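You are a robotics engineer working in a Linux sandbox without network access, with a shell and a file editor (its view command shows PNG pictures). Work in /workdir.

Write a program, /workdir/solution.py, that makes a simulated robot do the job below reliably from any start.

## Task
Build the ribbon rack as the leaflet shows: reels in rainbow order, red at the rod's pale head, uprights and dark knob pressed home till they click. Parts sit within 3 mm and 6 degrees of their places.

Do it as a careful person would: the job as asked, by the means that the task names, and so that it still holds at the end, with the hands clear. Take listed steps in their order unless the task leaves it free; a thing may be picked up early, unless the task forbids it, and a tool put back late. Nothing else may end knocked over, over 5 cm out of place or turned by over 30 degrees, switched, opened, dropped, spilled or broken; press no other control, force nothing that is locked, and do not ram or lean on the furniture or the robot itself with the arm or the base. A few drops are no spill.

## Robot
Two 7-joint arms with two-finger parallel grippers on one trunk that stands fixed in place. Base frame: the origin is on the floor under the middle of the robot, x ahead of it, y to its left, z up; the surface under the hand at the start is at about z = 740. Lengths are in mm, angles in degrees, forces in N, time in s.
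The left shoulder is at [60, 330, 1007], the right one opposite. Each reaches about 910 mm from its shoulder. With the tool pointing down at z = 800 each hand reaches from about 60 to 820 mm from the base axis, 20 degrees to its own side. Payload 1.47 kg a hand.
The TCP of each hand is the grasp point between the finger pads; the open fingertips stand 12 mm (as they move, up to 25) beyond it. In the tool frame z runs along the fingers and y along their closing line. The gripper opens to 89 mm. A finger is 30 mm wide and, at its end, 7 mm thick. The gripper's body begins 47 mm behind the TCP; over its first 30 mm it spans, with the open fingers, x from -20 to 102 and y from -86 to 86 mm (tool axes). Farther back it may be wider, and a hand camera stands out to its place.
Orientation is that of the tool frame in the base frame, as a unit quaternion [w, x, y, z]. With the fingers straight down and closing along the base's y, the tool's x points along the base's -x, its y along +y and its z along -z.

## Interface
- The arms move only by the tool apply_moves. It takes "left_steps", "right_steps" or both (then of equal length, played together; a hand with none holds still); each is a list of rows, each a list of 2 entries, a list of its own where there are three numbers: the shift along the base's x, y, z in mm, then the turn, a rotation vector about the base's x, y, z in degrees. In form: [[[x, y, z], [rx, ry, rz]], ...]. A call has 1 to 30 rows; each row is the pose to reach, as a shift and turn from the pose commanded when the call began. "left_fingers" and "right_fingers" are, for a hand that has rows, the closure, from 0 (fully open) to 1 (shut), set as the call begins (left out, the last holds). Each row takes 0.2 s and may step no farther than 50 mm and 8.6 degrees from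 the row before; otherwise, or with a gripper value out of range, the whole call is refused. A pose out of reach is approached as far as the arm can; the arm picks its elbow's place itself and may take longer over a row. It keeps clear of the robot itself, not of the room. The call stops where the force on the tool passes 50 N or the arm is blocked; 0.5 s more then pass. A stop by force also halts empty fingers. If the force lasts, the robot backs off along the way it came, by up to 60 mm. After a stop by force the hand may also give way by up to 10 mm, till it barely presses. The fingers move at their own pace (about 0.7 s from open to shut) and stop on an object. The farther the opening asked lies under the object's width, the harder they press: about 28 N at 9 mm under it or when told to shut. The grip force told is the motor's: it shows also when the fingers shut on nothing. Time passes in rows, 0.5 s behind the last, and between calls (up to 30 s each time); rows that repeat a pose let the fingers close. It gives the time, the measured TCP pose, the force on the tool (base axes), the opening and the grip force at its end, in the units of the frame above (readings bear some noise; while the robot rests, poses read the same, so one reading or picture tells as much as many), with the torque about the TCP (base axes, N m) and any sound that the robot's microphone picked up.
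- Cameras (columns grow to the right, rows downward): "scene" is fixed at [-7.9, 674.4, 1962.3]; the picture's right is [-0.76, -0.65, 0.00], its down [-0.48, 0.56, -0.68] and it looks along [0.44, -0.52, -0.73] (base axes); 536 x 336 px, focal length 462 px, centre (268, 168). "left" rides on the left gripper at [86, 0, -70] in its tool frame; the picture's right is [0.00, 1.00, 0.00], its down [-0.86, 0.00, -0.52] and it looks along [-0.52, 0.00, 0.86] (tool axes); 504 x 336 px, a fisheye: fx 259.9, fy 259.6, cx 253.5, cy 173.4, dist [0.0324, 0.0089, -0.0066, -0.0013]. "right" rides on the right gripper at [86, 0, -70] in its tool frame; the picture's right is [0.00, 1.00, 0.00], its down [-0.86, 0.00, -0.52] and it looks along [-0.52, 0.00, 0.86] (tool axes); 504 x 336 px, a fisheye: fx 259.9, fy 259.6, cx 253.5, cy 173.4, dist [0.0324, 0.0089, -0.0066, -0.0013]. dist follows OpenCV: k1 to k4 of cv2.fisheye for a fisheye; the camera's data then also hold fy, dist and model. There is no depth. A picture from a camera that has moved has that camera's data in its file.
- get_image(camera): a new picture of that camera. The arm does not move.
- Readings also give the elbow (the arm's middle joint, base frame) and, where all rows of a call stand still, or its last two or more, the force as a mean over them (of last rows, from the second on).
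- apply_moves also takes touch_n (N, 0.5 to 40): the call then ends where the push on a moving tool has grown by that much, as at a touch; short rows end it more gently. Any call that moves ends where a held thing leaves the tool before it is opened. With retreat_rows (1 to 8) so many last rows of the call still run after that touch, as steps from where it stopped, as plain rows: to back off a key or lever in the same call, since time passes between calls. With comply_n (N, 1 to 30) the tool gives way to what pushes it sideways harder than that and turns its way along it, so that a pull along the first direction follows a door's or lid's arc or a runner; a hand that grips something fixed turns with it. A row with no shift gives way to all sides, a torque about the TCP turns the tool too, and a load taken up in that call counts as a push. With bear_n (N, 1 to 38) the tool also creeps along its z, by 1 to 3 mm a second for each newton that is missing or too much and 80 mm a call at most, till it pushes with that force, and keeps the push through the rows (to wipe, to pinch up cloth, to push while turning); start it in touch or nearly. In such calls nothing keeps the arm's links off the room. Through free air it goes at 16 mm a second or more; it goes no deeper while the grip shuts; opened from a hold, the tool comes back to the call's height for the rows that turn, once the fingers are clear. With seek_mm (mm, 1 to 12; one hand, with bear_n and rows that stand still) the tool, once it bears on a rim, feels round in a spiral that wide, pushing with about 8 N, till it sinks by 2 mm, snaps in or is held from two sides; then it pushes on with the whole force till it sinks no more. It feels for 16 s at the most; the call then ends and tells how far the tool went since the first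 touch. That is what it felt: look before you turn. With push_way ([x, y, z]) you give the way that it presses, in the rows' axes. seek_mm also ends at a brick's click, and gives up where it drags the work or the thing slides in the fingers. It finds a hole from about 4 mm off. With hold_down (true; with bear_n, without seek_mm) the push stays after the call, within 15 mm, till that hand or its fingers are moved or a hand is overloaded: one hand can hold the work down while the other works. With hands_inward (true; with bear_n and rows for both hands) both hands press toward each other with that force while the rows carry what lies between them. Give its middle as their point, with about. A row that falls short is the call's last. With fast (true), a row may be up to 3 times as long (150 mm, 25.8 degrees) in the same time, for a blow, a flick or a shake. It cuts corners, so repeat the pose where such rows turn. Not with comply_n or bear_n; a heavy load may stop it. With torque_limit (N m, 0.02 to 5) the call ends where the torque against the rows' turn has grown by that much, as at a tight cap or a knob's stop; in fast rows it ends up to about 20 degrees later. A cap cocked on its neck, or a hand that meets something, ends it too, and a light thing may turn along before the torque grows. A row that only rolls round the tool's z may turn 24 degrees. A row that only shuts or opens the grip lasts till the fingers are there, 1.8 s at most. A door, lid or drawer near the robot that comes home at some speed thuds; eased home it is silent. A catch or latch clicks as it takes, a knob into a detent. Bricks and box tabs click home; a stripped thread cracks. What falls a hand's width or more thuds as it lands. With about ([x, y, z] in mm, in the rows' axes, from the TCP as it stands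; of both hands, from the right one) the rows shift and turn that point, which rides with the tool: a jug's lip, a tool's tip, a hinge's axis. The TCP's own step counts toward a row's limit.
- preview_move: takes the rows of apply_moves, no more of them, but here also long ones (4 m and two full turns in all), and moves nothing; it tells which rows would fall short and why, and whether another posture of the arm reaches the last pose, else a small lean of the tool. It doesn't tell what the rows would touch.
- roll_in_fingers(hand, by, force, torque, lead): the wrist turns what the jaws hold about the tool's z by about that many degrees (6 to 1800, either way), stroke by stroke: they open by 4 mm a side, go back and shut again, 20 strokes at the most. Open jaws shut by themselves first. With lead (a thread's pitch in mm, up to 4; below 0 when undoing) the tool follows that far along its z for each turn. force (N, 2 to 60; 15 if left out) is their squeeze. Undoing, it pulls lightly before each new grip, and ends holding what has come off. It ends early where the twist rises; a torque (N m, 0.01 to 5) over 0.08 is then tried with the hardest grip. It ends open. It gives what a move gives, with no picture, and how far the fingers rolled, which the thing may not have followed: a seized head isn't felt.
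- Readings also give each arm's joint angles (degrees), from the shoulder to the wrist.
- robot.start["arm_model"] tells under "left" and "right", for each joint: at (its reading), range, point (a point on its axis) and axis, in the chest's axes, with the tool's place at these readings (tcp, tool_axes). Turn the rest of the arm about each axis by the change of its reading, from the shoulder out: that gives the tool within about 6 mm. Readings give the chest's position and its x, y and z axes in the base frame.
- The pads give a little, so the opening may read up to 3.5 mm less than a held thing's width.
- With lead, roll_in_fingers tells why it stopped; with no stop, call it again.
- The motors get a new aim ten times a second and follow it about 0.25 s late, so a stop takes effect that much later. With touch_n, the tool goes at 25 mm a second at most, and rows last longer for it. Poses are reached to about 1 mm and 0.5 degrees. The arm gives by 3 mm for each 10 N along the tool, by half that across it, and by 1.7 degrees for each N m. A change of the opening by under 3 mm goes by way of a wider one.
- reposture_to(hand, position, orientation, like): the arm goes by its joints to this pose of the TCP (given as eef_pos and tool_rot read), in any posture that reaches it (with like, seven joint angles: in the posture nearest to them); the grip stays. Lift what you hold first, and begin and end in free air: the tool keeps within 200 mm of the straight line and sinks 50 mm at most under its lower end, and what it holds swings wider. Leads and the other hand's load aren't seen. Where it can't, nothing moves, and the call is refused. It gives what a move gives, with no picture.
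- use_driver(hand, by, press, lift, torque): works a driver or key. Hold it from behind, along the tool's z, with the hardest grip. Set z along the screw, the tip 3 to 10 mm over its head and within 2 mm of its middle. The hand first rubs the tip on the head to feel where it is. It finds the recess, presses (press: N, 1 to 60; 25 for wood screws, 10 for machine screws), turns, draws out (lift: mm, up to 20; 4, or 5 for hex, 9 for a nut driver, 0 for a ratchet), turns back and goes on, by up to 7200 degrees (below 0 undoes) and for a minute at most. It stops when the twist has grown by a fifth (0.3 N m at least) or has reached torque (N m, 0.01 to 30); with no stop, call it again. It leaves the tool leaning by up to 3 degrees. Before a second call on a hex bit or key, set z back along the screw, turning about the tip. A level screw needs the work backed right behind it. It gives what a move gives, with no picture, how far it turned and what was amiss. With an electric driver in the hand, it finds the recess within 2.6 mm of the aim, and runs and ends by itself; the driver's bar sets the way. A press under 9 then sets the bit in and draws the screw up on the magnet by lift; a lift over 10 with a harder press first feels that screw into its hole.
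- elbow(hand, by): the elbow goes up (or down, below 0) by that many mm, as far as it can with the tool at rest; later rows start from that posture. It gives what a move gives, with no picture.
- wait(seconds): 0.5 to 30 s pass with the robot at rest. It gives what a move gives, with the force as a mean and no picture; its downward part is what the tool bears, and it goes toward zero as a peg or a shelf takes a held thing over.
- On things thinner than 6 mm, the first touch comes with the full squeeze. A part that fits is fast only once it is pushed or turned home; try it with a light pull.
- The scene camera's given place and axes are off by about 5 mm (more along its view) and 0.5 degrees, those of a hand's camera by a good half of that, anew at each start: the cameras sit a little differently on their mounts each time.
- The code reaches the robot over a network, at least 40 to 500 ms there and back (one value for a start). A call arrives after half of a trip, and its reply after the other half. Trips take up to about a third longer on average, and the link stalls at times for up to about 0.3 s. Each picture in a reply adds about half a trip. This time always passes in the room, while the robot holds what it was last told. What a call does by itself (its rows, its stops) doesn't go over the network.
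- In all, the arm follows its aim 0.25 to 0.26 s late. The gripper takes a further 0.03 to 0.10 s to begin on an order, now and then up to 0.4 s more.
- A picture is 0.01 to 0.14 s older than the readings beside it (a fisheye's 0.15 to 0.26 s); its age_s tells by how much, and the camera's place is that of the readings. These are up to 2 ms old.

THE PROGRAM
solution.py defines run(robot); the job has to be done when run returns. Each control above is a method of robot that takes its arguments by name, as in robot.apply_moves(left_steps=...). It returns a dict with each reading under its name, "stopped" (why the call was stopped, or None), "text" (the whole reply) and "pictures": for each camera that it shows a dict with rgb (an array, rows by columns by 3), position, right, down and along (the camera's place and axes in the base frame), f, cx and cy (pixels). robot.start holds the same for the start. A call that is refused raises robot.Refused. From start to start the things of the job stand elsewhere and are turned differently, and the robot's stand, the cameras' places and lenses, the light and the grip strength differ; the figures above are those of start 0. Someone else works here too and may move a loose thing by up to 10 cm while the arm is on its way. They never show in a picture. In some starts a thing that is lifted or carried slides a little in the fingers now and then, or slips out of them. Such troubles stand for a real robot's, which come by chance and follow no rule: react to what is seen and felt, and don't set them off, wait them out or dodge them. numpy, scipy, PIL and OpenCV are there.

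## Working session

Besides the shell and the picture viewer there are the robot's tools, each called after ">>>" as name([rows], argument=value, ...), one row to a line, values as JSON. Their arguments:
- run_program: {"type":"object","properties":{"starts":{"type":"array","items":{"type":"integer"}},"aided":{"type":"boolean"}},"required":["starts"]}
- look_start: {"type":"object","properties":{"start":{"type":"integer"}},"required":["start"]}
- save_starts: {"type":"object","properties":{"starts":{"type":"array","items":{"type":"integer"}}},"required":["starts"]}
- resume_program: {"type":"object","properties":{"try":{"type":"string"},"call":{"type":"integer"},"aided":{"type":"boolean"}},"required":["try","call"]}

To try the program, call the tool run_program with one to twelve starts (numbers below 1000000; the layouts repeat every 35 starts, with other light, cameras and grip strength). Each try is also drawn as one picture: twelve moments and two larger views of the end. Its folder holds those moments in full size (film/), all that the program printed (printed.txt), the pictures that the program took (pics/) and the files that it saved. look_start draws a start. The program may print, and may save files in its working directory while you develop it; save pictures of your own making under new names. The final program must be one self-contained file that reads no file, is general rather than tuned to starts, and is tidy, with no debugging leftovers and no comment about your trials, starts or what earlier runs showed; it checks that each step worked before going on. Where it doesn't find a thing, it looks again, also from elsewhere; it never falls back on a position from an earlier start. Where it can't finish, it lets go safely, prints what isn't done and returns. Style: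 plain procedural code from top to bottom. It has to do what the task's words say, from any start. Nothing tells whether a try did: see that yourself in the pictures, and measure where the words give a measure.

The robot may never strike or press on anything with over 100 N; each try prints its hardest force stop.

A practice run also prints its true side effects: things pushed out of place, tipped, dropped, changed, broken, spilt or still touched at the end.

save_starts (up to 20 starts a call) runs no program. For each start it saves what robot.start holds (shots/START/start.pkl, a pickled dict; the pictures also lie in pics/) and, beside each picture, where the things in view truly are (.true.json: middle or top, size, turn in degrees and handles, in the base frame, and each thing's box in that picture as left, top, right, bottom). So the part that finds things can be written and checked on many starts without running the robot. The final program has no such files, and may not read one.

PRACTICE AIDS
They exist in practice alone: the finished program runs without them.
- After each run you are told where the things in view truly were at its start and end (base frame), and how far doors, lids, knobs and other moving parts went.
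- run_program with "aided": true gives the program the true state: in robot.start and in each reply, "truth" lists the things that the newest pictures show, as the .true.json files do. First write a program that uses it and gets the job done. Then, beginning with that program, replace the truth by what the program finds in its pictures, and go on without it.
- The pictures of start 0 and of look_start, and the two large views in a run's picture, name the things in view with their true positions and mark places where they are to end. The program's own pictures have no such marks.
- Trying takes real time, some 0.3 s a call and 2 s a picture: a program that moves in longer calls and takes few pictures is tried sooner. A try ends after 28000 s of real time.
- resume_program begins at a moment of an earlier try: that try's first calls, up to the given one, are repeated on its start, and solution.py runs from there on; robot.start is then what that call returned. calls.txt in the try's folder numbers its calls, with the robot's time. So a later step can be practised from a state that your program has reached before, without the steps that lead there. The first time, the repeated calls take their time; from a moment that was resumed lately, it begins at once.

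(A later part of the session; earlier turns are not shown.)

>>> run_program(starts=[160,161,162,163,164,165,166,167,168,169,170,171])

```text
start 160: the program ran to its end; ended at 546 s after 345 calls; force stops 0; side effects: none; picture: runs/048_start160/film.png
truly, at the start (base frame, mm): ribbon rack base middle [640.0, 95.0, 769.0], turned 91.0 degrees; ribbon rod middle [552.0, 261.0, 774.0], turned 0.0 degrees; red ribbon reel middle [637.0, -301.0, 761.0], turned 164.0 degrees; orange ribbon reel middle [524.0, 35.0, 761.0], turned 160.0 degrees; yellow ribbon reel middle [710.0, -124.0, 761.0], turned 102.0 degrees; green ribbon reel middle [509.0, -202.0, 761.0], turned 57.0 degrees; blue ribbon reel middle [771.0, -235.0, 761.0], turned -161.0 degrees; purple ribbon reel middle [632.0, -154.0, 761.0], turned -176.0 degrees; walnut upright middle [723.0, 328.0, 790.0], turned -90.0 degrees; walnut upright middle [723.0, 272.0, 790.0], turned -90.0 degrees; walnut end knob middle [505.0, -53.0, 758.0], turned 135.0 degrees; yellow baby t-shirt middle [676.0, 555.0, 772.0]; pink baby t-shirt middle [677.0, -446.0, 773.0]; grey project board middle [623.0, 50.0, 744.0], turned -90.0 degrees
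truly, at the end (base frame, mm): ribbon rack base middle [643.0, 98.0, 769.0], turned 92.0 degrees; ribbon rod middle [642.0, 102.0, 808.0], turned 2.0 degrees; red ribbon reel middle [641.0, 163.0, 808.0], turned -178.0 degrees; orange ribbon reel middle [641.0, 138.0, 808.0], turned -178.0 degrees; yellow ribbon reel middle [642.0, 113.0, 808.0], turned 2.0 degrees; green ribbon reel middle [643.0, 85.0, 808.0], turned 2.0 degrees; blue ribbon reel middle [644.0, 60.0, 808.0], turned -178.0 degrees; purple ribbon reel middle [644.0, 35.0, 808.0], turned -179.0 degrees; walnut upright middle [640.0, 183.0, 792.0], turned -88.0 degrees; walnut upright middle [645.0, 13.0, 792.0], turned -89.0 degrees; walnut end knob middle [645.0, -3.0, 808.0], turned -178.0 degrees; rod cradle middle [551.0, 270.0, 762.0], turned -90.0 degrees; pink baby t-shirt middle [677.0, -446.0, 773.0]
The ribbon rack is built.

start 161: the program ran to its end; ended at 804 s after 421 calls; force stops 0; side effects: none; picture: runs/048_start161/film.png
truly, at the start (base frame, mm): ribbon rack base middle [663.0, 50.0, 769.0], turned -90.0 degrees; ribbon rod middle [552.0, 261.0, 774.0], turned 0.0 degrees; red ribbon reel middle [608.0, -287.0, 761.0], turned 136.0 degrees; orange ribbon reel middle [447.0, -24.0, 758.0], turned 178.0 degrees; yellow ribbon reel middle [682.0, -150.0, 761.0], turned 137.0 degrees; green ribbon reel middle [444.0, -203.0, 758.0], turned -172.0 degrees; blue ribbon reel middle [806.0, -350.0, 752.0], turned 71.0 degrees; purple ribbon reel middle [583.0, -173.0, 761.0], turned 25.0 degrees; walnut upright middle [723.0, 328.0, 790.0], turned -90.0 degrees; walnut upright middle [723.0, 272.0, 790.0], turned -90.0 degrees; walnut end knob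 middle [556.0, -51.0, 758.0], turned -65.0 degrees; rod cradle middle [553.0, 270.0, 762.0], turned -90.0 degrees; grey project board middle [623.0, 50.0, 744.0], turned -90.0 degrees; upright holder middle [723.0, 300.0, 758.0], turned -90.0 degrees
truly, at the end (base frame, mm): ribbon rack base middle [665.0, 53.0, 769.0], turned -90.0 degrees; ribbon rod middle [665.0, 56.0, 808.0], turned 0.0 degrees; red ribbon reel middle [665.0, 117.0, 808.0], turned 0.0 degrees; orange ribbon reel middle [665.0, 92.0, 808.0], turned -180.0 degrees; yellow ribbon reel middle [665.0, 65.0, 808.0], turned 0.0 degrees; green ribbon reel middle [665.0, 40.0, 808.0], turned -180.0 degrees; blue ribbon reel middle [665.0, 13.0, 808.0], turned 0.0 degrees; purple ribbon reel middle [665.0, -12.0, 808.0], turned 0.0 degrees; walnut upright middle [665.0, 138.0, 792.0], turned -90.0 degrees; walnut upright middle [665.0, -32.0, 792.0], turned -90.0 degrees; walnut end knob middle [665.0, -48.0, 808.0], turned 0.0 degrees; rod cradle middle [551.0, 270.0, 762.0], turned -90.0 degrees; pink baby t-shirt middle [677.0, -446.0, 773.0]
Trouble with the orange: the orange left the fingers
Trouble with the green: the green is not where it was
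The ribbon rack is built.

start 162: the program ran to its end; ended at 593 s after 374 calls; force stops 0; side effects: none; picture: runs/048_start162/film.png
truly, at the start (base frame, mm): ribbon rack base middle [705.0, 33.0, 769.0], turned -93.0 degrees; ribbon rod middle [552.0, 261.0, 774.0], turned 0.0 degrees; red ribbon reel middle [584.0, -288.0, 761.0], turned 74.0 degrees; orange ribbon reel middle [560.0, 12.0, 761.0], turned -3.0 degrees; yellow ribbon reel middle [723.0, -150.0, 761.0], turned -90.0 degrees; green ribbon reel middle [453.0, -212.0, 759.0], turned -92.0 degrees; blue ribbon reel middle [758.0, -232.0, 761.0], turned -36.0 degrees; purple ribbon reel middle [580.0, -172.0, 761.0], turned 105.0 degrees; walnut upright middle [723.0, 328.0, 790.0], turned -90.0 degrees; walnut upright middle [723.0, 272.0, 790.0], turned -90.0 degrees; walnut end knob middle [466.0, -62.0, 758.0], turned 46.0 degrees; rod cradle middle [553.0, 270.0, 762.0], turned -90.0 degrees; grey project board middle [623.0, 50.0, 744.0], turned -90.0 degrees
truly, at the end (base frame, mm): ribbon rack base middle [709.0, 37.0, 769.0], turned -93.0 degrees; ribbon rod middle [709.0, 41.0, 808.0], turned -3.0 degrees; red ribbon reel middle [712.0, 102.0, 808.0], turned -3.0 degrees; orange ribbon reel middle [711.0, 77.0, 808.0], turned -3.0 degrees; yellow ribbon reel middle [709.0, 52.0, 808.0], turned 177.0 degrees; green ribbon reel middle [708.0, 27.0, 808.0], turned -3.0 degrees; blue ribbon reel middle [707.0, -2.0, 808.0], turned -3.0 degrees; purple ribbon reel middle [705.0, -27.0, 808.0], turned -3.0 degrees; walnut upright middle [713.0, 122.0, 792.0], turned -93.0 degrees; walnut upright middle [704.0, -47.0, 792.0], turned -93.0 degrees;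 walnut end knob middle [703.0, -63.0, 808.0], turned -3.0 degrees; rod cradle middle [553.0, 270.0, 762.0], turned -90.0 degrees; pink baby t-shirt middle [677.0, -446.0, 773.0]
The ribbon rack is built.

start 163: the program ran to its end; ended at 739 s after 400 calls; force stops 0; side effects: none; picture: runs/048_start163/film.png
truly, at the start (base frame, mm): ribbon rack base middle [663.0, 50.0, 769.0], turned -90.0 degrees; ribbon rod middle [552.0, 261.0, 774.0], turned 0.0 degrees; red ribbon reel middle [626.0, -225.0, 761.0], turned -91.0 degrees; orange ribbon reel middle [538.0, 10.0, 761.0], turned -90.0 degrees; yellow ribbon reel middle [723.0, -150.0, 761.0], turned -90.0 degrees; green ribbon reel middle [501.0, -159.0, 761.0], turned 179.0 degrees; blue ribbon reel middle [772.0, -228.0, 761.0], turned -97.0 degrees; purple ribbon reel middle [625.0, -120.0, 761.0], turned 52.0 degrees; walnut upright middle [723.0, 328.0, 790.0], turned -90.0 degrees; walnut upright middle [723.0, 272.0, 790.0], turned -90.0 degrees; walnut end knob middle [432.0, 76.0, 749.0], turned 72.0 degrees; rod cradle middle [553.0, 270.0, 762.0], turned -90.0 degrees; grey project board middle [623.0, 50.0, 744.0], turned -90.0 degrees; upright holder middle [723.0, 300.0, 758.0], turned -90.0 degrees
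truly, at the end (base frame, mm): ribbon rack base middle [666.0, 54.0, 769.0], turned -90.0 degrees; ribbon rod middle [666.0, 57.0, 808.0], turned 0.0 degrees; red ribbon reel middle [666.0, 118.0, 808.0], turned 180.0 degrees; orange ribbon reel middle [666.0, 93.0, 808.0], turned 180.0 degrees; yellow ribbon reel middle [666.0, 67.0, 808.0], turned 180.0 degrees; green ribbon reel middle [666.0, 42.0, 808.0], turned -180.0 degrees; blue ribbon reel middle [666.0, 14.0, 808.0], turned 180.0 degrees; purple ribbon reel middle [666.0, -11.0, 808.0], turned 0.0 degrees; walnut upright middle [666.0, 139.0, 792.0], turned -90.0 degrees; walnut upright middle [666.0, -31.0, 792.0], turned -90.0 degrees; walnut end knob middle [666.0, -47.0, 808.0], turned 0.0 degrees; rod cradle middle [552.0, 270.0, 762.0], turned -90.0 degrees; pink baby t-shirt middle [677.0, -446.0, 773.0]
Trouble with the knob: no hand could take the knob where it lay
The ribbon rack is built.

start 164: the program ran to its end; ended at 656 s after 377 calls; force stops 0; side effects: none; picture: runs/048_start164/film.png
truly, at the start (base frame, mm): ribbon rack base middle [648.0, -2.0, 769.0], turned -99.0 degrees; ribbon rod middle [552.0, 211.0, 774.0], turned 0.0 degrees; red ribbon reel middle [669.0, -272.0, 761.0], turned -34.0 degrees; orange ribbon reel middle [457.0, -50.0, 760.0], turned -44.0 degrees; yellow ribbon reel middle [709.0, -173.0, 761.0], turned -157.0 degrees; green ribbon reel middle [514.0, -197.0, 761.0], turned -138.0 degrees; blue ribbon reel middle [767.0, -299.0, 761.0], turned -159.0 degrees; purple ribbon reel middle [628.0, -190.0, 761.0], turned -90.0 degrees; walnut upright middle [723.0, 278.0, 790.0], turned -90.0 degrees; walnut upright middle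 [723.0, 222.0, 790.0], turned -90.0 degrees; walnut end knob middle [535.0, -105.0, 758.0], turned -120.0 degrees; rod cradle middle [553.0, 220.0, 762.0], turned -90.0 degrees; grey project board middle [623.0, 0.0, 744.0], turned -90.0 degrees; upright holder middle [723.0, 250.0, 758.0], turned -90.0 degrees
truly, at the end (base frame, mm): ribbon rack base middle [652.0, 3.0, 769.0], turned -99.0 degrees; ribbon rod middle [652.0, 7.0, 808.0], turned -9.0 degrees; red ribbon reel middle [661.0, 66.0, 808.0], turned 171.0 degrees; orange ribbon reel middle [658.0, 41.0, 808.0], turned -9.0 degrees; yellow ribbon reel middle [654.0, 17.0, 808.0], turned -9.0 degrees; green ribbon reel middle [650.0, -8.0, 808.0], turned 171.0 degrees; blue ribbon reel middle [646.0, -36.0, 808.0], turned 171.0 degrees; purple ribbon reel middle [642.0, -61.0, 808.0], turned 171.0 degrees; walnut upright middle [664.0, 87.0, 792.0], turned -99.0 degrees; walnut upright middle [639.0, -81.0, 792.0], turned -99.0 degrees; walnut end knob middle [636.0, -96.0, 808.0], turned 171.0 degrees; rod cradle middle [552.0, 220.0, 762.0], turned -90.0 degrees; pink baby t-shirt middle [677.0, -496.0, 773.0]; yellow baby t-shirt middle [676.0, 505.0, 772.0]
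Trouble with the knob: the knob is not where it was
The ribbon rack is built.

start 165: the program ran to its end; ended at 571 s after 354 calls; force stops 0; side effects: none; picture: runs/048_start165/film.png
truly, at the start (base frame, mm): ribbon rack base middle [685.0, 108.0, 769.0], turned 80.0 degrees; ribbon rod middle [552.0, 261.0, 774.0], turned 0.0 degrees; red ribbon reel middle [578.0, -240.0, 761.0], turned 75.0 degrees; orange ribbon reel middle [456.0, -12.0, 760.0], turned 72.0 degrees; yellow ribbon reel middle [747.0, -154.0, 761.0], turned 74.0 degrees; green ribbon reel middle [485.0, -189.0, 761.0], turned 146.0 degrees; blue ribbon reel middle [733.0, -315.0, 761.0], turned -14.0 degrees; purple ribbon reel middle [599.0, -150.0, 761.0], turned 168.0 degrees; walnut upright middle [723.0, 328.0, 790.0], turned -90.0 degrees; walnut upright middle [723.0, 272.0, 790.0], turned -90.0 degrees; walnut end knob middle [452.0, -107.0, 754.0], turned 68.0 degrees; yellow baby t-shirt middle [676.0, 555.0, 772.0]; grey project board middle [623.0, 50.0, 744.0], turned -90.0 degrees; pink baby t-shirt middle [677.0, -446.0, 773.0]
truly, at the end (base frame, mm): ribbon rack base middle [689.0, 114.0, 769.0], turned 80.0 degrees; ribbon rod middle [690.0, 118.0, 808.0], turned -10.0 degrees; red ribbon reel middle [700.0, 177.0, 808.0], turned -9.0 degrees; orange ribbon reel middle [695.0, 152.0, 808.0], turned -9.0 degrees; yellow ribbon reel middle [691.0, 128.0, 808.0], turned -10.0 degrees; green ribbon reel middle [687.0, 103.0, 808.0], turned 170.0 degrees; blue ribbon reel middle [682.0, 75.0, 808.0], turned -10.0 degrees; purple ribbon reel middle [678.0, 51.0, 808.0], turned 170.0 degrees; walnut upright middle [703.0, 198.0, 792.0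], turned -99.0 degrees; walnut upright middle [675.0, 30.0, 792.0], turned -100.0 degrees; walnut end knob middle [672.0, 15.0, 808.0], turned 170.0 degrees; rod cradle middle [553.0, 270.0, 762.0], turned -90.0 degrees; pink baby t-shirt middle [677.0, -446.0, 773.0]
The ribbon rack is built.

start 166: the program ran to its end; ended at 633 s after 343 calls; force stops 0; side effects: none; picture: runs/048_start166/film.png
truly, at the start (base frame, mm): ribbon rack base middle [663.0, 50.0, 769.0], turned -90.0 degrees; ribbon rod middle [552.0, 261.0, 774.0], turned 0.0 degrees; red ribbon reel middle [615.0, -240.0, 761.0], turned -67.0 degrees; orange ribbon reel middle [496.0, 14.0, 761.0], turned 169.0 degrees; yellow ribbon reel middle [738.0, -141.0, 761.0], turned -33.0 degrees; green ribbon reel middle [538.0, -170.0, 761.0], turned -90.0 degrees; blue ribbon reel middle [761.0, -263.0, 761.0], turned -122.0 degrees; purple ribbon reel middle [628.0, -140.0, 761.0], turned -90.0 degrees; walnut upright middle [723.0, 328.0, 790.0], turned -90.0 degrees; walnut upright middle [723.0, 272.0, 790.0], turned -90.0 degrees; walnut end knob middle [474.0, -111.0, 758.0], turned 48.0 degrees; rod cradle middle [553.0, 270.0, 762.0], turned -90.0 degrees; grey project board middle [623.0, 50.0, 744.0], turned -90.0 degrees; pink baby t-shirt middle [677.0, -446.0, 773.0]
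truly, at the end (base frame, mm): ribbon rack base middle [666.0, 57.0, 769.0], turned -90.0 degrees; ribbon rod middle [666.0, 61.0, 808.0], turned 0.0 degrees; red ribbon reel middle [666.0, 121.0, 808.0], turned -180.0 degrees; orange ribbon reel middle [666.0, 96.0, 808.0], turned -180.0 degrees; yellow ribbon reel middle [666.0, 71.0, 808.0], turned -180.0 degrees; green ribbon reel middle [666.0, 46.0, 808.0], turned -180.0 degrees; blue ribbon reel middle [666.0, 17.0, 808.0], turned -180.0 degrees; purple ribbon reel middle [666.0, -8.0, 808.0], turned -180.0 degrees; walnut upright middle [666.0, 142.0, 792.0], turned -90.0 degrees; walnut upright middle [666.0, -28.0, 792.0], turned -90.0 degrees; walnut end knob middle [666.0, -44.0, 808.0], turned 0.0 degrees; rod cradle middle [552.0, 270.0, 762.0], turned -90.0 degrees; pink baby t-shirt middle [677.0, -446.0, 773.0]
The ribbon rack is built.

start 167: the program ran to its end; ended at 583 s after 372 calls; force stops 0; side effects: none; picture: runs/048_start167/film.png
truly, at the start (base frame, mm): ribbon rack base middle [663.0, 50.0, 769.0], turned -90.0 degrees; ribbon rod middle [552.0, 261.0, 774.0], turned 0.0 degrees; red ribbon reel middle [604.0, -296.0, 761.0], turned -119.0 degrees; orange ribbon reel middle [478.0, -25.0, 761.0], turned -88.0 degrees; yellow ribbon reel middle [723.0, -150.0, 761.0], turned -90.0 degrees; green ribbon reel middle [506.0, -151.0, 761.0], turned 13.0 degrees; blue ribbon reel middle [748.0, -329.0, 758.0], turned 104.0 degrees; purple ribbon reel middle [619.0, -145.0, 761.0], turned -47.0 degrees; walnut upright middle [723.0, 328.0, 790.0], turned -90.0 degrees; walnut upright middle [723.0, 272.0, 790.0], turned -90.0 degrees; walnut end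 knob middle [564.0, -65.0, 758.0], turned 178.0 degrees; rod cradle middle [553.0, 270.0, 762.0], turned -90.0 degrees; grey project board middle [623.0, 50.0, 744.0], turned -90.0 degrees; upright holder middle [723.0, 300.0, 758.0], turned -90.0 degrees
truly, at the end (base frame, mm): ribbon rack base middle [666.0, 53.0, 769.0], turned -90.0 degrees; ribbon rod middle [666.0, 56.0, 808.0], turned 0.0 degrees; red ribbon reel middle [666.0, 117.0, 808.0], turned -180.0 degrees; orange ribbon reel middle [666.0, 92.0, 808.0], turned -180.0 degrees; yellow ribbon reel middle [666.0, 65.0, 808.0], turned -180.0 degrees; green ribbon reel middle [666.0, 40.0, 808.0], turned 0.0 degrees; blue ribbon reel middle [666.0, 13.0, 808.0], turned -180.0 degrees; purple ribbon reel middle [667.0, -12.0, 808.0], turned -180.0 degrees; walnut upright middle [666.0, 138.0, 792.0], turned -90.0 degrees; walnut upright middle [666.0, -32.0, 792.0], turned -90.0 degrees; walnut end knob middle [667.0, -48.0, 808.0], turned -180.0 degrees; rod cradle middle [553.0, 270.0, 762.0], turned -90.0 degrees; pink baby t-shirt middle [677.0, -446.0, 773.0]
The ribbon rack is built.

start 168: the program ran to its end; ended at 556 s after 353 calls; force stops 0; side effects: none; picture: runs/048_start168/film.png
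truly, at the start (base frame, mm): ribbon rack base middle [669.0, 70.0, 769.0], turned -111.0 degrees; ribbon rod middle [552.0, 261.0, 774.0], turned 0.0 degrees; red ribbon reel middle [570.0, -308.0, 761.0], turned 108.0 degrees; orange ribbon reel middle [483.0, 6.0, 761.0], turned -163.0 degrees; yellow ribbon reel middle [706.0, -154.0, 761.0], turned 13.0 degrees; green ribbon reel middle [497.0, -175.0, 761.0], turned 52.0 degrees; blue ribbon reel middle [678.0, -318.0, 760.0], turned 164.0 degrees; purple ribbon reel middle [628.0, -140.0, 761.0], turned -90.0 degrees; walnut upright middle [723.0, 328.0, 790.0], turned -90.0 degrees; walnut upright middle [723.0, 272.0, 790.0], turned -90.0 degrees; walnut end knob middle [473.0, -72.0, 758.0], turned -79.0 degrees; rod cradle middle [553.0, 270.0, 762.0], turned -90.0 degrees; grey project board middle [623.0, 50.0, 744.0], turned -90.0 degrees; upright holder middle [723.0, 300.0, 758.0], turned -90.0 degrees
truly, at the end (base frame, mm): ribbon rack base middle [673.0, 74.0, 769.0], turned -110.0 degrees; ribbon rod middle [674.0, 77.0, 808.0], turned -20.0 degrees; red ribbon reel middle [694.0, 134.0, 808.0], turned -20.0 degrees; orange ribbon reel middle [686.0, 110.0, 808.0], turned 160.0 degrees; yellow ribbon reel middle [677.0, 87.0, 808.0], turned -20.0 degrees; green ribbon reel middle [669.0, 63.0, 808.0], turned -20.0 degrees; blue ribbon reel middle [659.0, 36.0, 808.0], turned 160.0 degrees; purple ribbon reel middle [650.0, 13.0, 808.0], turned 160.0 degrees; walnut upright middle [702.0, 153.0, 792.0], turned -110.0 degrees; walnut upright middle [643.0, -6.0, 792.0], turned -110.0 degrees; walnut end knob middle [638.0, -21.0, 808.0], turned 160.0 degrees; rod cradle middle [552.0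, 270.0, 762.0], turned -90.0 degrees; pink baby t-shirt middle [677.0, -446.0, 773.0]
The ribbon rack is built.

start 169: the program ran to its end; ended at 623 s after 362 calls; force stops 0; side effects: none; picture: runs/048_start169/film.png
truly, at the start (base frame, mm): ribbon rack base middle [678.0, 194.0, 769.0], turned -112.0 degrees; ribbon rod middle [552.0, 361.0, 774.0], turned 0.0 degrees; red ribbon reel middle [558.0, -231.0, 758.0], turned -98.0 degrees; orange ribbon reel middle [538.0, 110.0, 761.0], turned -90.0 degrees; yellow ribbon reel middle [723.0, -50.0, 761.0], turned -90.0 degrees; green ribbon reel middle [516.0, -49.0, 761.0], turned -8.0 degrees; blue ribbon reel middle [697.0, -180.0, 761.0], turned 106.0 degrees; purple ribbon reel middle [601.0, -76.0, 761.0], turned -168.0 degrees; walnut upright middle [723.0, 428.0, 790.0], turned -90.0 degrees; walnut upright middle [723.0, 372.0, 790.0], turned -90.0 degrees; walnut end knob middle [475.0, 75.0, 758.0], turned 139.0 degrees; rod cradle middle [553.0, 370.0, 762.0], turned -90.0 degrees; grey project board middle [623.0, 150.0, 744.0], turned -90.0 degrees; pink baby t-shirt middle [677.0, -347.0, 773.0]
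truly, at the end (base frame, mm): ribbon rack base middle [682.0, 198.0, 769.0], turned -111.0 degrees; ribbon rod middle [683.0, 202.0, 808.0], turned -21.0 degrees; red ribbon reel middle [705.0, 258.0, 808.0], turned -21.0 degrees; orange ribbon reel middle [696.0, 235.0, 808.0], turned 159.0 degrees; yellow ribbon reel middle [687.0, 211.0, 808.0], turned 159.0 degrees; green ribbon reel middle [678.0, 187.0, 808.0], turned -21.0 degrees; blue ribbon reel middle [667.0, 160.0, 808.0], turned -21.0 degrees; purple ribbon reel middle [658.0, 137.0, 808.0], turned 159.0 degrees; walnut upright middle [713.0, 277.0, 792.0], turned -112.0 degrees; walnut upright middle [651.0, 119.0, 792.0], turned -112.0 degrees; walnut end knob middle [646.0, 104.0, 808.0], turned -21.0 degrees; rod cradle middle [553.0, 370.0, 762.0], turned -90.0 degrees; pink baby t-shirt middle [677.0, -347.0, 773.0]; grey project board middle [623.0, 150.0, 744.0], turned -90.0 degrees
Trouble with the green: the green is not where it was
The ribbon rack is built.

start 170: the program ran to its end; ended at 817 s after 441 calls; force stops 0; side effects: none; picture: runs/048_start170/film.png
truly, at the start (base frame, mm): ribbon rack base middle [681.0, 23.0, 769.0], turned -103.0 degrees; ribbon rod middle [552.0, 261.0, 774.0], turned 0.0 degrees; red ribbon reel middle [576.0, -283.0, 761.0], turned -69.0 degrees; orange ribbon reel middle [525.0, 4.0, 761.0], turned 143.0 degrees; yellow ribbon reel middle [723.0, -150.0, 761.0], turned -90.0 degrees; green ribbon reel middle [478.0, -148.0, 761.0], turned 162.0 degrees; blue ribbon reel middle [701.0, -241.0, 761.0], turned 103.0 degrees; purple ribbon reel middle [597.0, -151.0, 761.0], turned -167.0 degrees; walnut upright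 middle [723.0, 328.0, 790.0], turned -90.0 degrees; walnut upright middle [723.0, 272.0, 790.0], turned -90.0 degrees; walnut end knob middle [455.0, 78.0, 755.0], turned -82.0 degrees; rod cradle middle [553.0, 270.0, 762.0], turned -90.0 degrees; grey project board middle [623.0, 50.0, 744.0], turned -90.0 degrees
truly, at the end (base frame, mm): ribbon rack base middle [684.0, 24.0, 769.0], turned -103.0 degrees; ribbon rod middle [685.0, 27.0, 808.0], turned -14.0 degrees; red ribbon reel middle [699.0, 86.0, 808.0], turned 167.0 degrees; orange ribbon reel middle [693.0, 62.0, 808.0], turned 167.0 degrees; yellow ribbon reel middle [687.0, 37.0, 808.0], turned 167.0 degrees; green ribbon reel middle [681.0, 10.0, 808.0], turned 167.0 degrees; blue ribbon reel middle [675.0, -14.0, 808.0], turned -13.0 degrees; purple ribbon reel middle [669.0, -39.0, 808.0], turned 167.0 degrees; walnut upright middle [704.0, 106.0, 792.0], turned -103.0 degrees; walnut upright middle [664.0, -59.0, 792.0], turned -104.0 degrees; walnut end knob middle [660.0, -75.0, 808.0], turned -14.0 degrees; rod cradle middle [552.0, 270.0, 762.0], turned -90.0 degrees; pink baby t-shirt middle [677.0, -446.0, 773.0]
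Trouble with the yellow: the yellow left the fingers
Trouble with the knob: the knob is not where it was
Trouble with the knob: no hand could take the knob where it lay
The ribbon rack is built.

start 171: the program ran to its end; ended at 613 s after 362 calls; force stops 0; side effects: none; picture: runs/048_start171/film.png
truly, at the start (base frame, mm): ribbon rack base middle [717.0, 50.0, 769.0], turned 89.0 degrees; ribbon rod middle [552.0, 261.0, 774.0], turned 0.0 degrees; red ribbon reel middle [578.0, -257.0, 761.0], turned -74.0 degrees; orange ribbon reel middle [470.0, 26.0, 761.0], turned 12.0 degrees; yellow ribbon reel middle [748.0, -157.0, 761.0], turned -167.0 degrees; green ribbon reel middle [477.0, -203.0, 761.0], turned 158.0 degrees; blue ribbon reel middle [665.0, -308.0, 761.0], turned -77.0 degrees; purple ribbon reel middle [628.0, -140.0, 761.0], turned -90.0 degrees; walnut upright middle [723.0, 328.0, 790.0], turned -90.0 degrees; walnut upright middle [723.0, 272.0, 790.0], turned -90.0 degrees; walnut end knob middle [450.0, -87.0, 754.0], turned -119.0 degrees; yellow baby t-shirt middle [676.0, 555.0, 772.0]; grey project board middle [623.0, 50.0, 744.0], turned -90.0 degrees; pink baby t-shirt middle [677.0, -446.0, 773.0]
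truly, at the end (base frame, mm): ribbon rack base middle [719.0, 56.0, 769.0], turned 89.0 degrees; ribbon rod middle [719.0, 59.0, 808.0], turned -1.0 degrees; red ribbon reel middle [720.0, 119.0, 808.0], turned 179.0 degrees; orange ribbon reel middle [720.0, 94.0, 808.0], turned -1.0 degrees; yellow ribbon reel middle [719.0, 69.0, 808.0], turned -1.0 degrees; green ribbon reel middle [719.0, 44.0, 808.0], turned 179.0 degrees; blue ribbon reel middle [718.0, 17.0, 808.0], turned -1.0 degrees; purple ribbon reel middle [718.0, -9.0, 808.0], turned 179.0 degrees; walnut upright middle [720.0, 141.0, 792.0], turned -91.0 degrees; walnut upright middle [718.0, -29.0, 792.0], turned -91.0 degrees; walnut end knob middle [718.0, -45.0, 808.0], turned -1.0 degrees; rod cradle middle [551.0, 270.0, 762.0], turned -90.0 degrees; pink baby t-shirt middle [677.0, -446.0, 773.0]
The ribbon rack is built.
```

```bash
cd /workdir && sed -n 1305,1590p solution.py
```

```text
# ---------------------------------------------------------------- taking and carrying parts

def grips_of(kind):
    """The ways to hold a part in its place on the rack: tool pose in the part's frame, width, cost.

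    The later ones of each kind are for a part that lies in an unusual way. Three kinds are no parts: "row" takes
    two reels where they meet; "head" puts the shut fingertips against the rod's head, and "top" on top of a point.
    """
    def tool(azimuth, tilt, camera_under, place):
        return shifted(pointing(azimuth, tilt, camera_under), place)

    either = (False, True)
    if kind == "base":
        return [(tool(azimuth, tilt, False, (x, 0, 47 + tilt / 8)), 44, tilt / 15 + abs(x) / 8)
                for azimuth in (0, 180) for tilt in (0, 15, 30) for x in (0, -25, 25)]
    if kind == "upright":
        return ([(tool(azimuth, tilt, under, (0, 0, 11 + tilt / 10)), 12, tilt / 15 + 2 * (not under))
                 for azimuth in (90, -90) for tilt in (0, 12, 24) for under in either]
                + [(tool(90 * side, 45, under, (0, -10.5 * side, 10.5)), 12, 25) for side in (-1, 1) for under in either]
                + [(tool(90 + 90 * side, tilt, True, (22.6 * side, 0, z)), 42, 40 + z)
                   for side in (-1, 1) for tilt in (38, 44) for z in (-4, 8)])
    if kind == "reel":
        return ([(turn(X, lean) @ tool(0, 40, True, (-15.5 - shallow, 0, 8)), 56, abs(lean) / 5 + shallow)
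                 for lean in (0, -7, 7, -14, 14) for shallow in (0, 4)]
                + [(tool(0, 0, under, (-5, 0, 14)), 56, 15) for under in either])
    if kind == "knob":
        return ([(turn(X, lean) @ tool(0, 40, True, (-21, 0, 11)), 30, abs(lean) / 10) for lean in (0, -15, 15, -30, 30)]
                + [(tool(0, 0, under, (-8, 0, 17)), 30, 15) for under in either])
    if kind == "row":
        return [(turn(X, lean) @ tool(0, 0, under, (0, 0, 16)), 56, abs(lean) / 5) for lean in (0, -12, 12) for under in either]
    if kind == "top":
        return [(pointing(azimuth, tilt) @ pose((15 * (tilt > 0), 0, -finger_reach(0))), 0, tilt / 5)
                for azimuth in range(0, 360, 30) for tilt in (0, 20, 40)]
    if kind == "head":
        return [(turn(X, lean) @ pointing(180, tilt) @ pose((-15, 0, -finger_reach(0))), 0, abs(lean) / 10 + abs(tilt - 30) / 10)
                for lean in (0, -15, 15, -30, 30) for tilt in (45, 30, 15)]
    return [(turn(X, lean) @ tool(180, tilt, False, (-46, 0, z)), 10, abs(lean) / 10 + abs(tilt - 30) / 10 + z - 13)
            for lean in (0, -15, 15) for tilt in (45, 30, 15) for z in (13, 19)]


def symmetries_of(kind):
    flips = [pose(), turn(Z, 180)] if kind in ("base", "upright", "reel") else [pose()]
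    return [flip @ turn(X, roll) for flip in flips for roll in range(0, 360, 360 if kind in ("base", "upright") else 10)]


def way_out(tool):
    """Up, as nearly as the fingers can go without moving sideways."""
    return unit(Z - tool[:3, 1] * tool[2, 1])


def room_cost(tools, gaps, without):
    """The cost of a tight fit of the hand at these poses; over 1000 where it would hit something other than cloth."""
    soft = [name for name, item in WORLD.items() if item["kind"] == "heap"]
    cost = np.zeros(len(tools))
    for gap in gaps:
        fingers, hand = hand_room(tools, gap, without + soft)
        loose = hand_room(tools, gap, without + soft + ["board", "table", *STANDS])[0]
        cloth = sum(np.maximum(0, 12 - room) for room in hand_room(tools, gap, set(WORLD) - set(soft)))
        cost = np.maximum(cost, 1000 * (np.minimum(fingers, hand - 2) < 0.8) + np.maximum(0, 12 - hand) ** 2 / 8
                          + np.maximum(0, 7 - loose) ** 2 / 3 + np.maximum(0, 2.4 - fingers) * 4 + cloth / 2)
    return cost


def goal_costs(hand, grips, goals, without):
    """For each grip, the joint angles that hold the part at the goals, and the cost of that."""
    chains = [[goal @ grip for goal in goals] for grip, _, _ in grips]
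    joints, costs = postures(hand, chains, without, SEEDS[7], alone=True)
    all_but_base = without + [name for name in WORLD if name != "base"]
    for i, (chain, (_, width, cost)) in enumerate(zip(chains, grips)):
        grazes = hand_room(chain, width, all_but_base)[0].min() < 1.2
        costs[i] += cost + room_cost(chain, [width + 8], without).max() + 1000 * grazes
    return joints, costs


def plan_grasp(name, lies, grips, goals, hands):
    """The best way, if any, to take the part where it lies and bring it to the goals; hands gives each hand's handicap."""
    best = {"cost": 1000}
    for hand, handicap in hands.items():
        if handicap + 5 > best["cost"]:
            continue
        ends, end_costs = goal_costs(hand, grips, goals, [name])
        for k in np.argsort(end_costs):
            if end_costs[k] + handicap + 5 > best["cost"]:
                break
            grip, width, _ = grips[k]
            tools = [lies @ symmetry @ grip for symmetry in symmetries_of(WORLD[name]["kind"])]
            tools = [tool for tool in tools if tool[2, 2] < -0.3]
            if not tools:
                continue
            costs = np.maximum(room_cost(tools, [width, width + 16], [name]),
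                               room_cost([shifted(tool, 25 * way_out(tool)) for tool in tools], [width + 16], [name]))
            chains = [[shifted(tool, 60 * way_out(tool)), tool] for tool, cost in zip(tools, costs) if cost < 1000]
            if chains:
                joints, reach_costs = postures(hand, chains, [name], ends[k, 0], alone=True)
                reach_costs += 3 * (arms_apart(hand, joints[:, 0], [joints_of(other_hand(hand))]) < 20)
                costs = costs[costs < 1000] + reach_costs + end_costs[k] + handicap
                i = costs.argmin()
                if costs[i] < best["cost"]:
                    best = {"cost": costs[i], "hand": hand, "grip": grip, "width": width,
                            "tool": chains[i][1], "joints": joints[i], "ends": ends[k]}
    return best if best["cost"] < 1000 else None


def pick_up(name, plan):
    """Carries out a plan for a grasp; gives the hand that holds the part."""
    hand, grip, width, tool = (plan[key] for key in ("hand", "grip", "width", "tool"))
    WORLD[name]["T"] = tool @ inverse(grip)
    make_way(hand, [*np.linspace(joints_of(hand), plan["joints"][0], 5)[1:],
                    *np.linspace(plan["joints"][1], plan["ends"][0], 5), *plan["ends"]])
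    travel(hand, shifted(tool, 60 * way_out(tool)), plan["joints"][0])
    set_fingers(hand, width + 16)
    slack = (5, 5, 5, 0.3, 0.3, 2 if name in ("rod", "base") else 0.3)
    if not measure(look(hand), name, slack, least=0.38 if name == "knob" else 0.5):
        raise Trouble("the %s is not where it was" % name)
    tool = WORLD[name]["T"] @ grip
    move_to(hand, shifted(tool, 30 * way_out(tool)))
    move_to(hand, shifted(tool, 1.5 * way_out(tool)), touch_n=6)
    if length(place_of(hand) - tool[:3, 3]) > 6:
        raise Trouble("the fingers met something on the way to the %s" % name)
    settle(hand, tool, 1.3)
    if abs(set_fingers(hand, max(0, width - 14)) - width + 1) > 3.5:
        raise Trouble("the fingers missed the %s" % name)
    held = inverse(tool_of(hand)) @ WORLD[name]["T"]
    held[1, 3] = inverse(grip)[1, 3]    # the fingers bring the part to their middle
    ROBOT[hand].update(load=name, grip=held, width=gap_of(hand), origin=(WORLD[name]["T"], WORLD[name].pop("on", None)))
    move(hand, 85 * way_out(tool), stride=15)
    check_hold(hand)
    ROBOT[hand]["ahead"] = list(plan["ends"])
    return hand


def free_places(name, stances, near):
    """Poses on the board where the thing has room, the best first, each with a cost for crowding and for distance."""
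    board, points, found = WORLD["board"]["T"], skin(WORLD[name]["solids"], 15), []
    others = obstacles([name, "board", "table"])
    for stance in stances:
        for x in range(-200, 201, 20):
            for y in range(-100, 121, 20):
                T = board @ pose((x, y, 0)) @ stance
                placed = carry(T, points)
                room = distance(placed, others, 40.0).min()
                if room > 12 and (np.abs(carry(inverse(board), placed)[:, :2]) < (355, 165)).all():
                    found.append(((40 - room) ** 2 / 40 + length(T[:2, 3] - near) / 25, T))
    return sorted(found, key=lambda site: site[0])


def rests_of(kind):
    """The poses in which a part can be laid down, to be held along y at the origin; each with its width there."""
    flat = turn(Y, 90)
    if kind == "reel":
        return [(pose((0, 0, 12.5)) @ flat, 56)]
    if kind == "knob":
        return [(pose((0, 0, 9)) @ flat, 30), (pose((0, 0, 15)) @ turn(Z, 180), 30)]
    if kind == "upright":
        return [(pose((-15, 0, 6)) @ inverse(flat), 42), (pose((-15, 0, 21)) @ turn(Z, 90) @ turn(X, -90), 12)]
    return [(pose((-46, 0, 14.9)) @ turn(Z, 180) @ turn(Y, -3.1), 10)]


def lay_anew(name, goals, hands):
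    """Moves a part that lies awkwardly to a place from which a hand can bring it to the goals; tells whether it did."""
    kind = WORLD[name]["kind"]
    for azimuth in (180, -90) if kind == "rod" else (-90, 0, 180):
        for rest, width in rests_of(kind):
            reach, grips = finger_reach(width), []
            for side, tilt in ((0, 0), (0, 22), (0, 45), (180, 22), (180, 45)):
                sin, cos = np.sin(np.radians(tilt)), np.cos(np.radians(tilt))
                for back, lift in ((0, 0), (17, 0), (0, 4)):
                    place = ((11 - reach - back) * sin, 0, reach * cos + 15 * sin + 2.5 + lift)
                    grips += [(inverse(rest) @ turn(Z, side) @ shifted(pointing(0, tilt, under), place), width, tilt / 10 + back / 5 + lift)
                              for under in (False, True)]
            sites = [site for _, site in free_places(name, [turn(Z, azimuth) @ rest], (530, 80))[:24:6]]
            site = next((site for site in sites if plan_grasp(name, site, grips_of(kind), goals, hands)), None)
            plan = site is not None and plan_grasp(name, WORLD[name]["T"], grips, [site], {"left": 0, "right": 0})
            if plan:
                put_down(pick_up(name, plan), site)
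                return True
    return False


def drag_clear(name):
    """Shut fingertips, pressed on top of a part, draw it away from its neighbours."""
    points = carry(WORLD[name]["T"], skin(WORLD[name]["solids"], 5))
    top = points[points[:, 2] > points[:, 2].max() - 3].mean(0)
    others, inward = obstacles([name, "board", "table"]), unit(np.r_[(560, 50) - top[:2], 0])

    def gain(shift):
        rooms = [distance(points + share * shift, others, 40.0).min() for share in (0.2, 0.5, 1)]
        return sum(rooms) + shift @ inward / 5 - 10 * max(0, 20 - distance(top[None] + shift + 20 * Z, others)[0])

    shift = max((twist(Z * angle) @ X * far for angle in range(0, 360, 15) for far in (25, 50)), key=gain)
    hand, tips = reach_over("top", [pose(top), pose(top + shift), pose(top + 70 * Z)], HANDS, [name])
    set_fingers(hand, 0)
    move_to(hand, pose(top + 8 * Z) @ tips, touch_n=4)
    move(hand, rest=6, bear_n=5, push_way=[0, 0, -1])
    move(hand, shift, stride=5, bear_n=5, push_way=[0, 0, -1])
    move(hand, Z * 70)


def take(name, goals, hands):
    """Picks a part up so that it can be brought to the goals, unless it is held already; gives the hand."""
    for hand in HANDS:
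        if ROBOT[hand]["load"] == name:
            return hand
    if WORLD[name].get("lost"):
        raise Trouble("the %s is not where it was" % name)
    plan = plan_grasp(name, WORLD[name]["T"], grips_of(WORLD[name]["kind"]), goals, hands)
    if plan:
        return pick_up(name, plan)
    if name != "base" and not lay_anew(name, goals, hands):
        drag_clear(name)
    raise Trouble("no hand could take the %s where it lay" % name)


def bring(hand, goal):
    """Carries the load to the goal, in the posture that was planned for the work there."""
    make_way(hand, ROBOT[hand]["ahead"])
    travel(hand, tool_for(hand, goal), ROBOT[hand]["ahead"][0])
    check_hold(hand)


def reach_over(kind, goals, hands, without):
    """Brings an empty hand above the first goal, ready to work at all of them; gives the hand and its grip."""
    options = [(cost, hand, grip, joints) for hand in hands
               for (grip, _, _), joints, cost in zip(grips_of(kind), *goal_costs(hand, grips_of(kind), goals, without))]
    cost, hand, grip, joints = min(options, key=lambda option: option[0])
    if cost > 1000:
        raise Trouble("no hand has room for the work")
    make_way(hand, joints)
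    travel(hand, shifted(goals[0] @ grip, Z * 70), joints[0])
    ROBOT[hand]["ahead"] = list(joints)
    return hand, grip


def check_hold(hand):
    if not holding(hand):
        raise Trouble("the %s left the fingers" % ROBOT[hand]["load"])


def tool_for(hand, goal):
    """The tool pose that brings the load to the goal."""
    return goal @ inverse(ROBOT[hand]["grip"])


def measure_load(hand, views):
    """Measures how the part lies in the fingers; it may have slid or turned there."""
    check_hold(hand)
    name, tool = ROBOT[hand]["load"], tool_of(hand)
    known = WORLD[name]["T"]
    ways = [-way_out(tool), tool[:3, 2], unit(tool[:3, 2] - tool[:3, 0]), unit(tool[:3, 2] + tool[:3, 0])]
    starts = [known] + [shifted(known, way * far) for way in ways for far in (7, 14, 21)]
    starts += [tool @ turn(Y, sign * angle) @ inverse(tool) @ known for angle in (4, 8, 16, 25, 35, 45) for sign in (1, -1)]
    slack = (8, 2, 8, 1, 5, 1) if name == "rod" else PINCHED
    T, score = best_fit(views, name, starts, slack, (8, 5, 3, 2, 1.5, 1.5), 0.64, tool)
    if score < 0.5:
        raise Trouble("the %s cannot be made out in the fingers" % name)
    WORLD[name]["T"], ROBOT[hand]["grip"] = T, inverse(tool) @ T


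def press(hand, way, force, far=0.0, **options):
    """Presses the load on along the way, across a gap of about that far."""
    move(hand, rest=min(29, 3 + int(far / 2.8)), bear_n=force, push_way=way.tolist(), **options)
    check_hold(hand)


def release(hand, on, wider):
    """Opens the fingers by that much; the part now sits on the named thing, or on the table."""
    name = ROBOT[hand]["load"]
    ROBOT[hand].update(load=None, ahead=[])
    if on:
        WORLD[name]["on"] = on
    set_fingers(hand, ROBOT[hand]["width"] + wider)


def put_down(hand, goal, on=None):
    """Sets the load down at the goal, by feel, and lifts the hand off it."""
    travel(hand, tool_for(hand, shifted(goal, Z * 60)))
    move_to(hand, tool_for(hand, shifted(goal, Z * 35)), touch_n=6)
    settle(hand, tool_for(hand, shifted(goal, Z * 35)), 0.8, Z)
    press(hand, -Z, 8, 45)
    release(hand, on, 16)
    move(hand, 70 * way_out(tool_of(hand)))


# ---------------------------------------------------------------- the steps of the leaflet

HEAD_X = SLOT_X + 6                 # where the rod's head meets its upright
```

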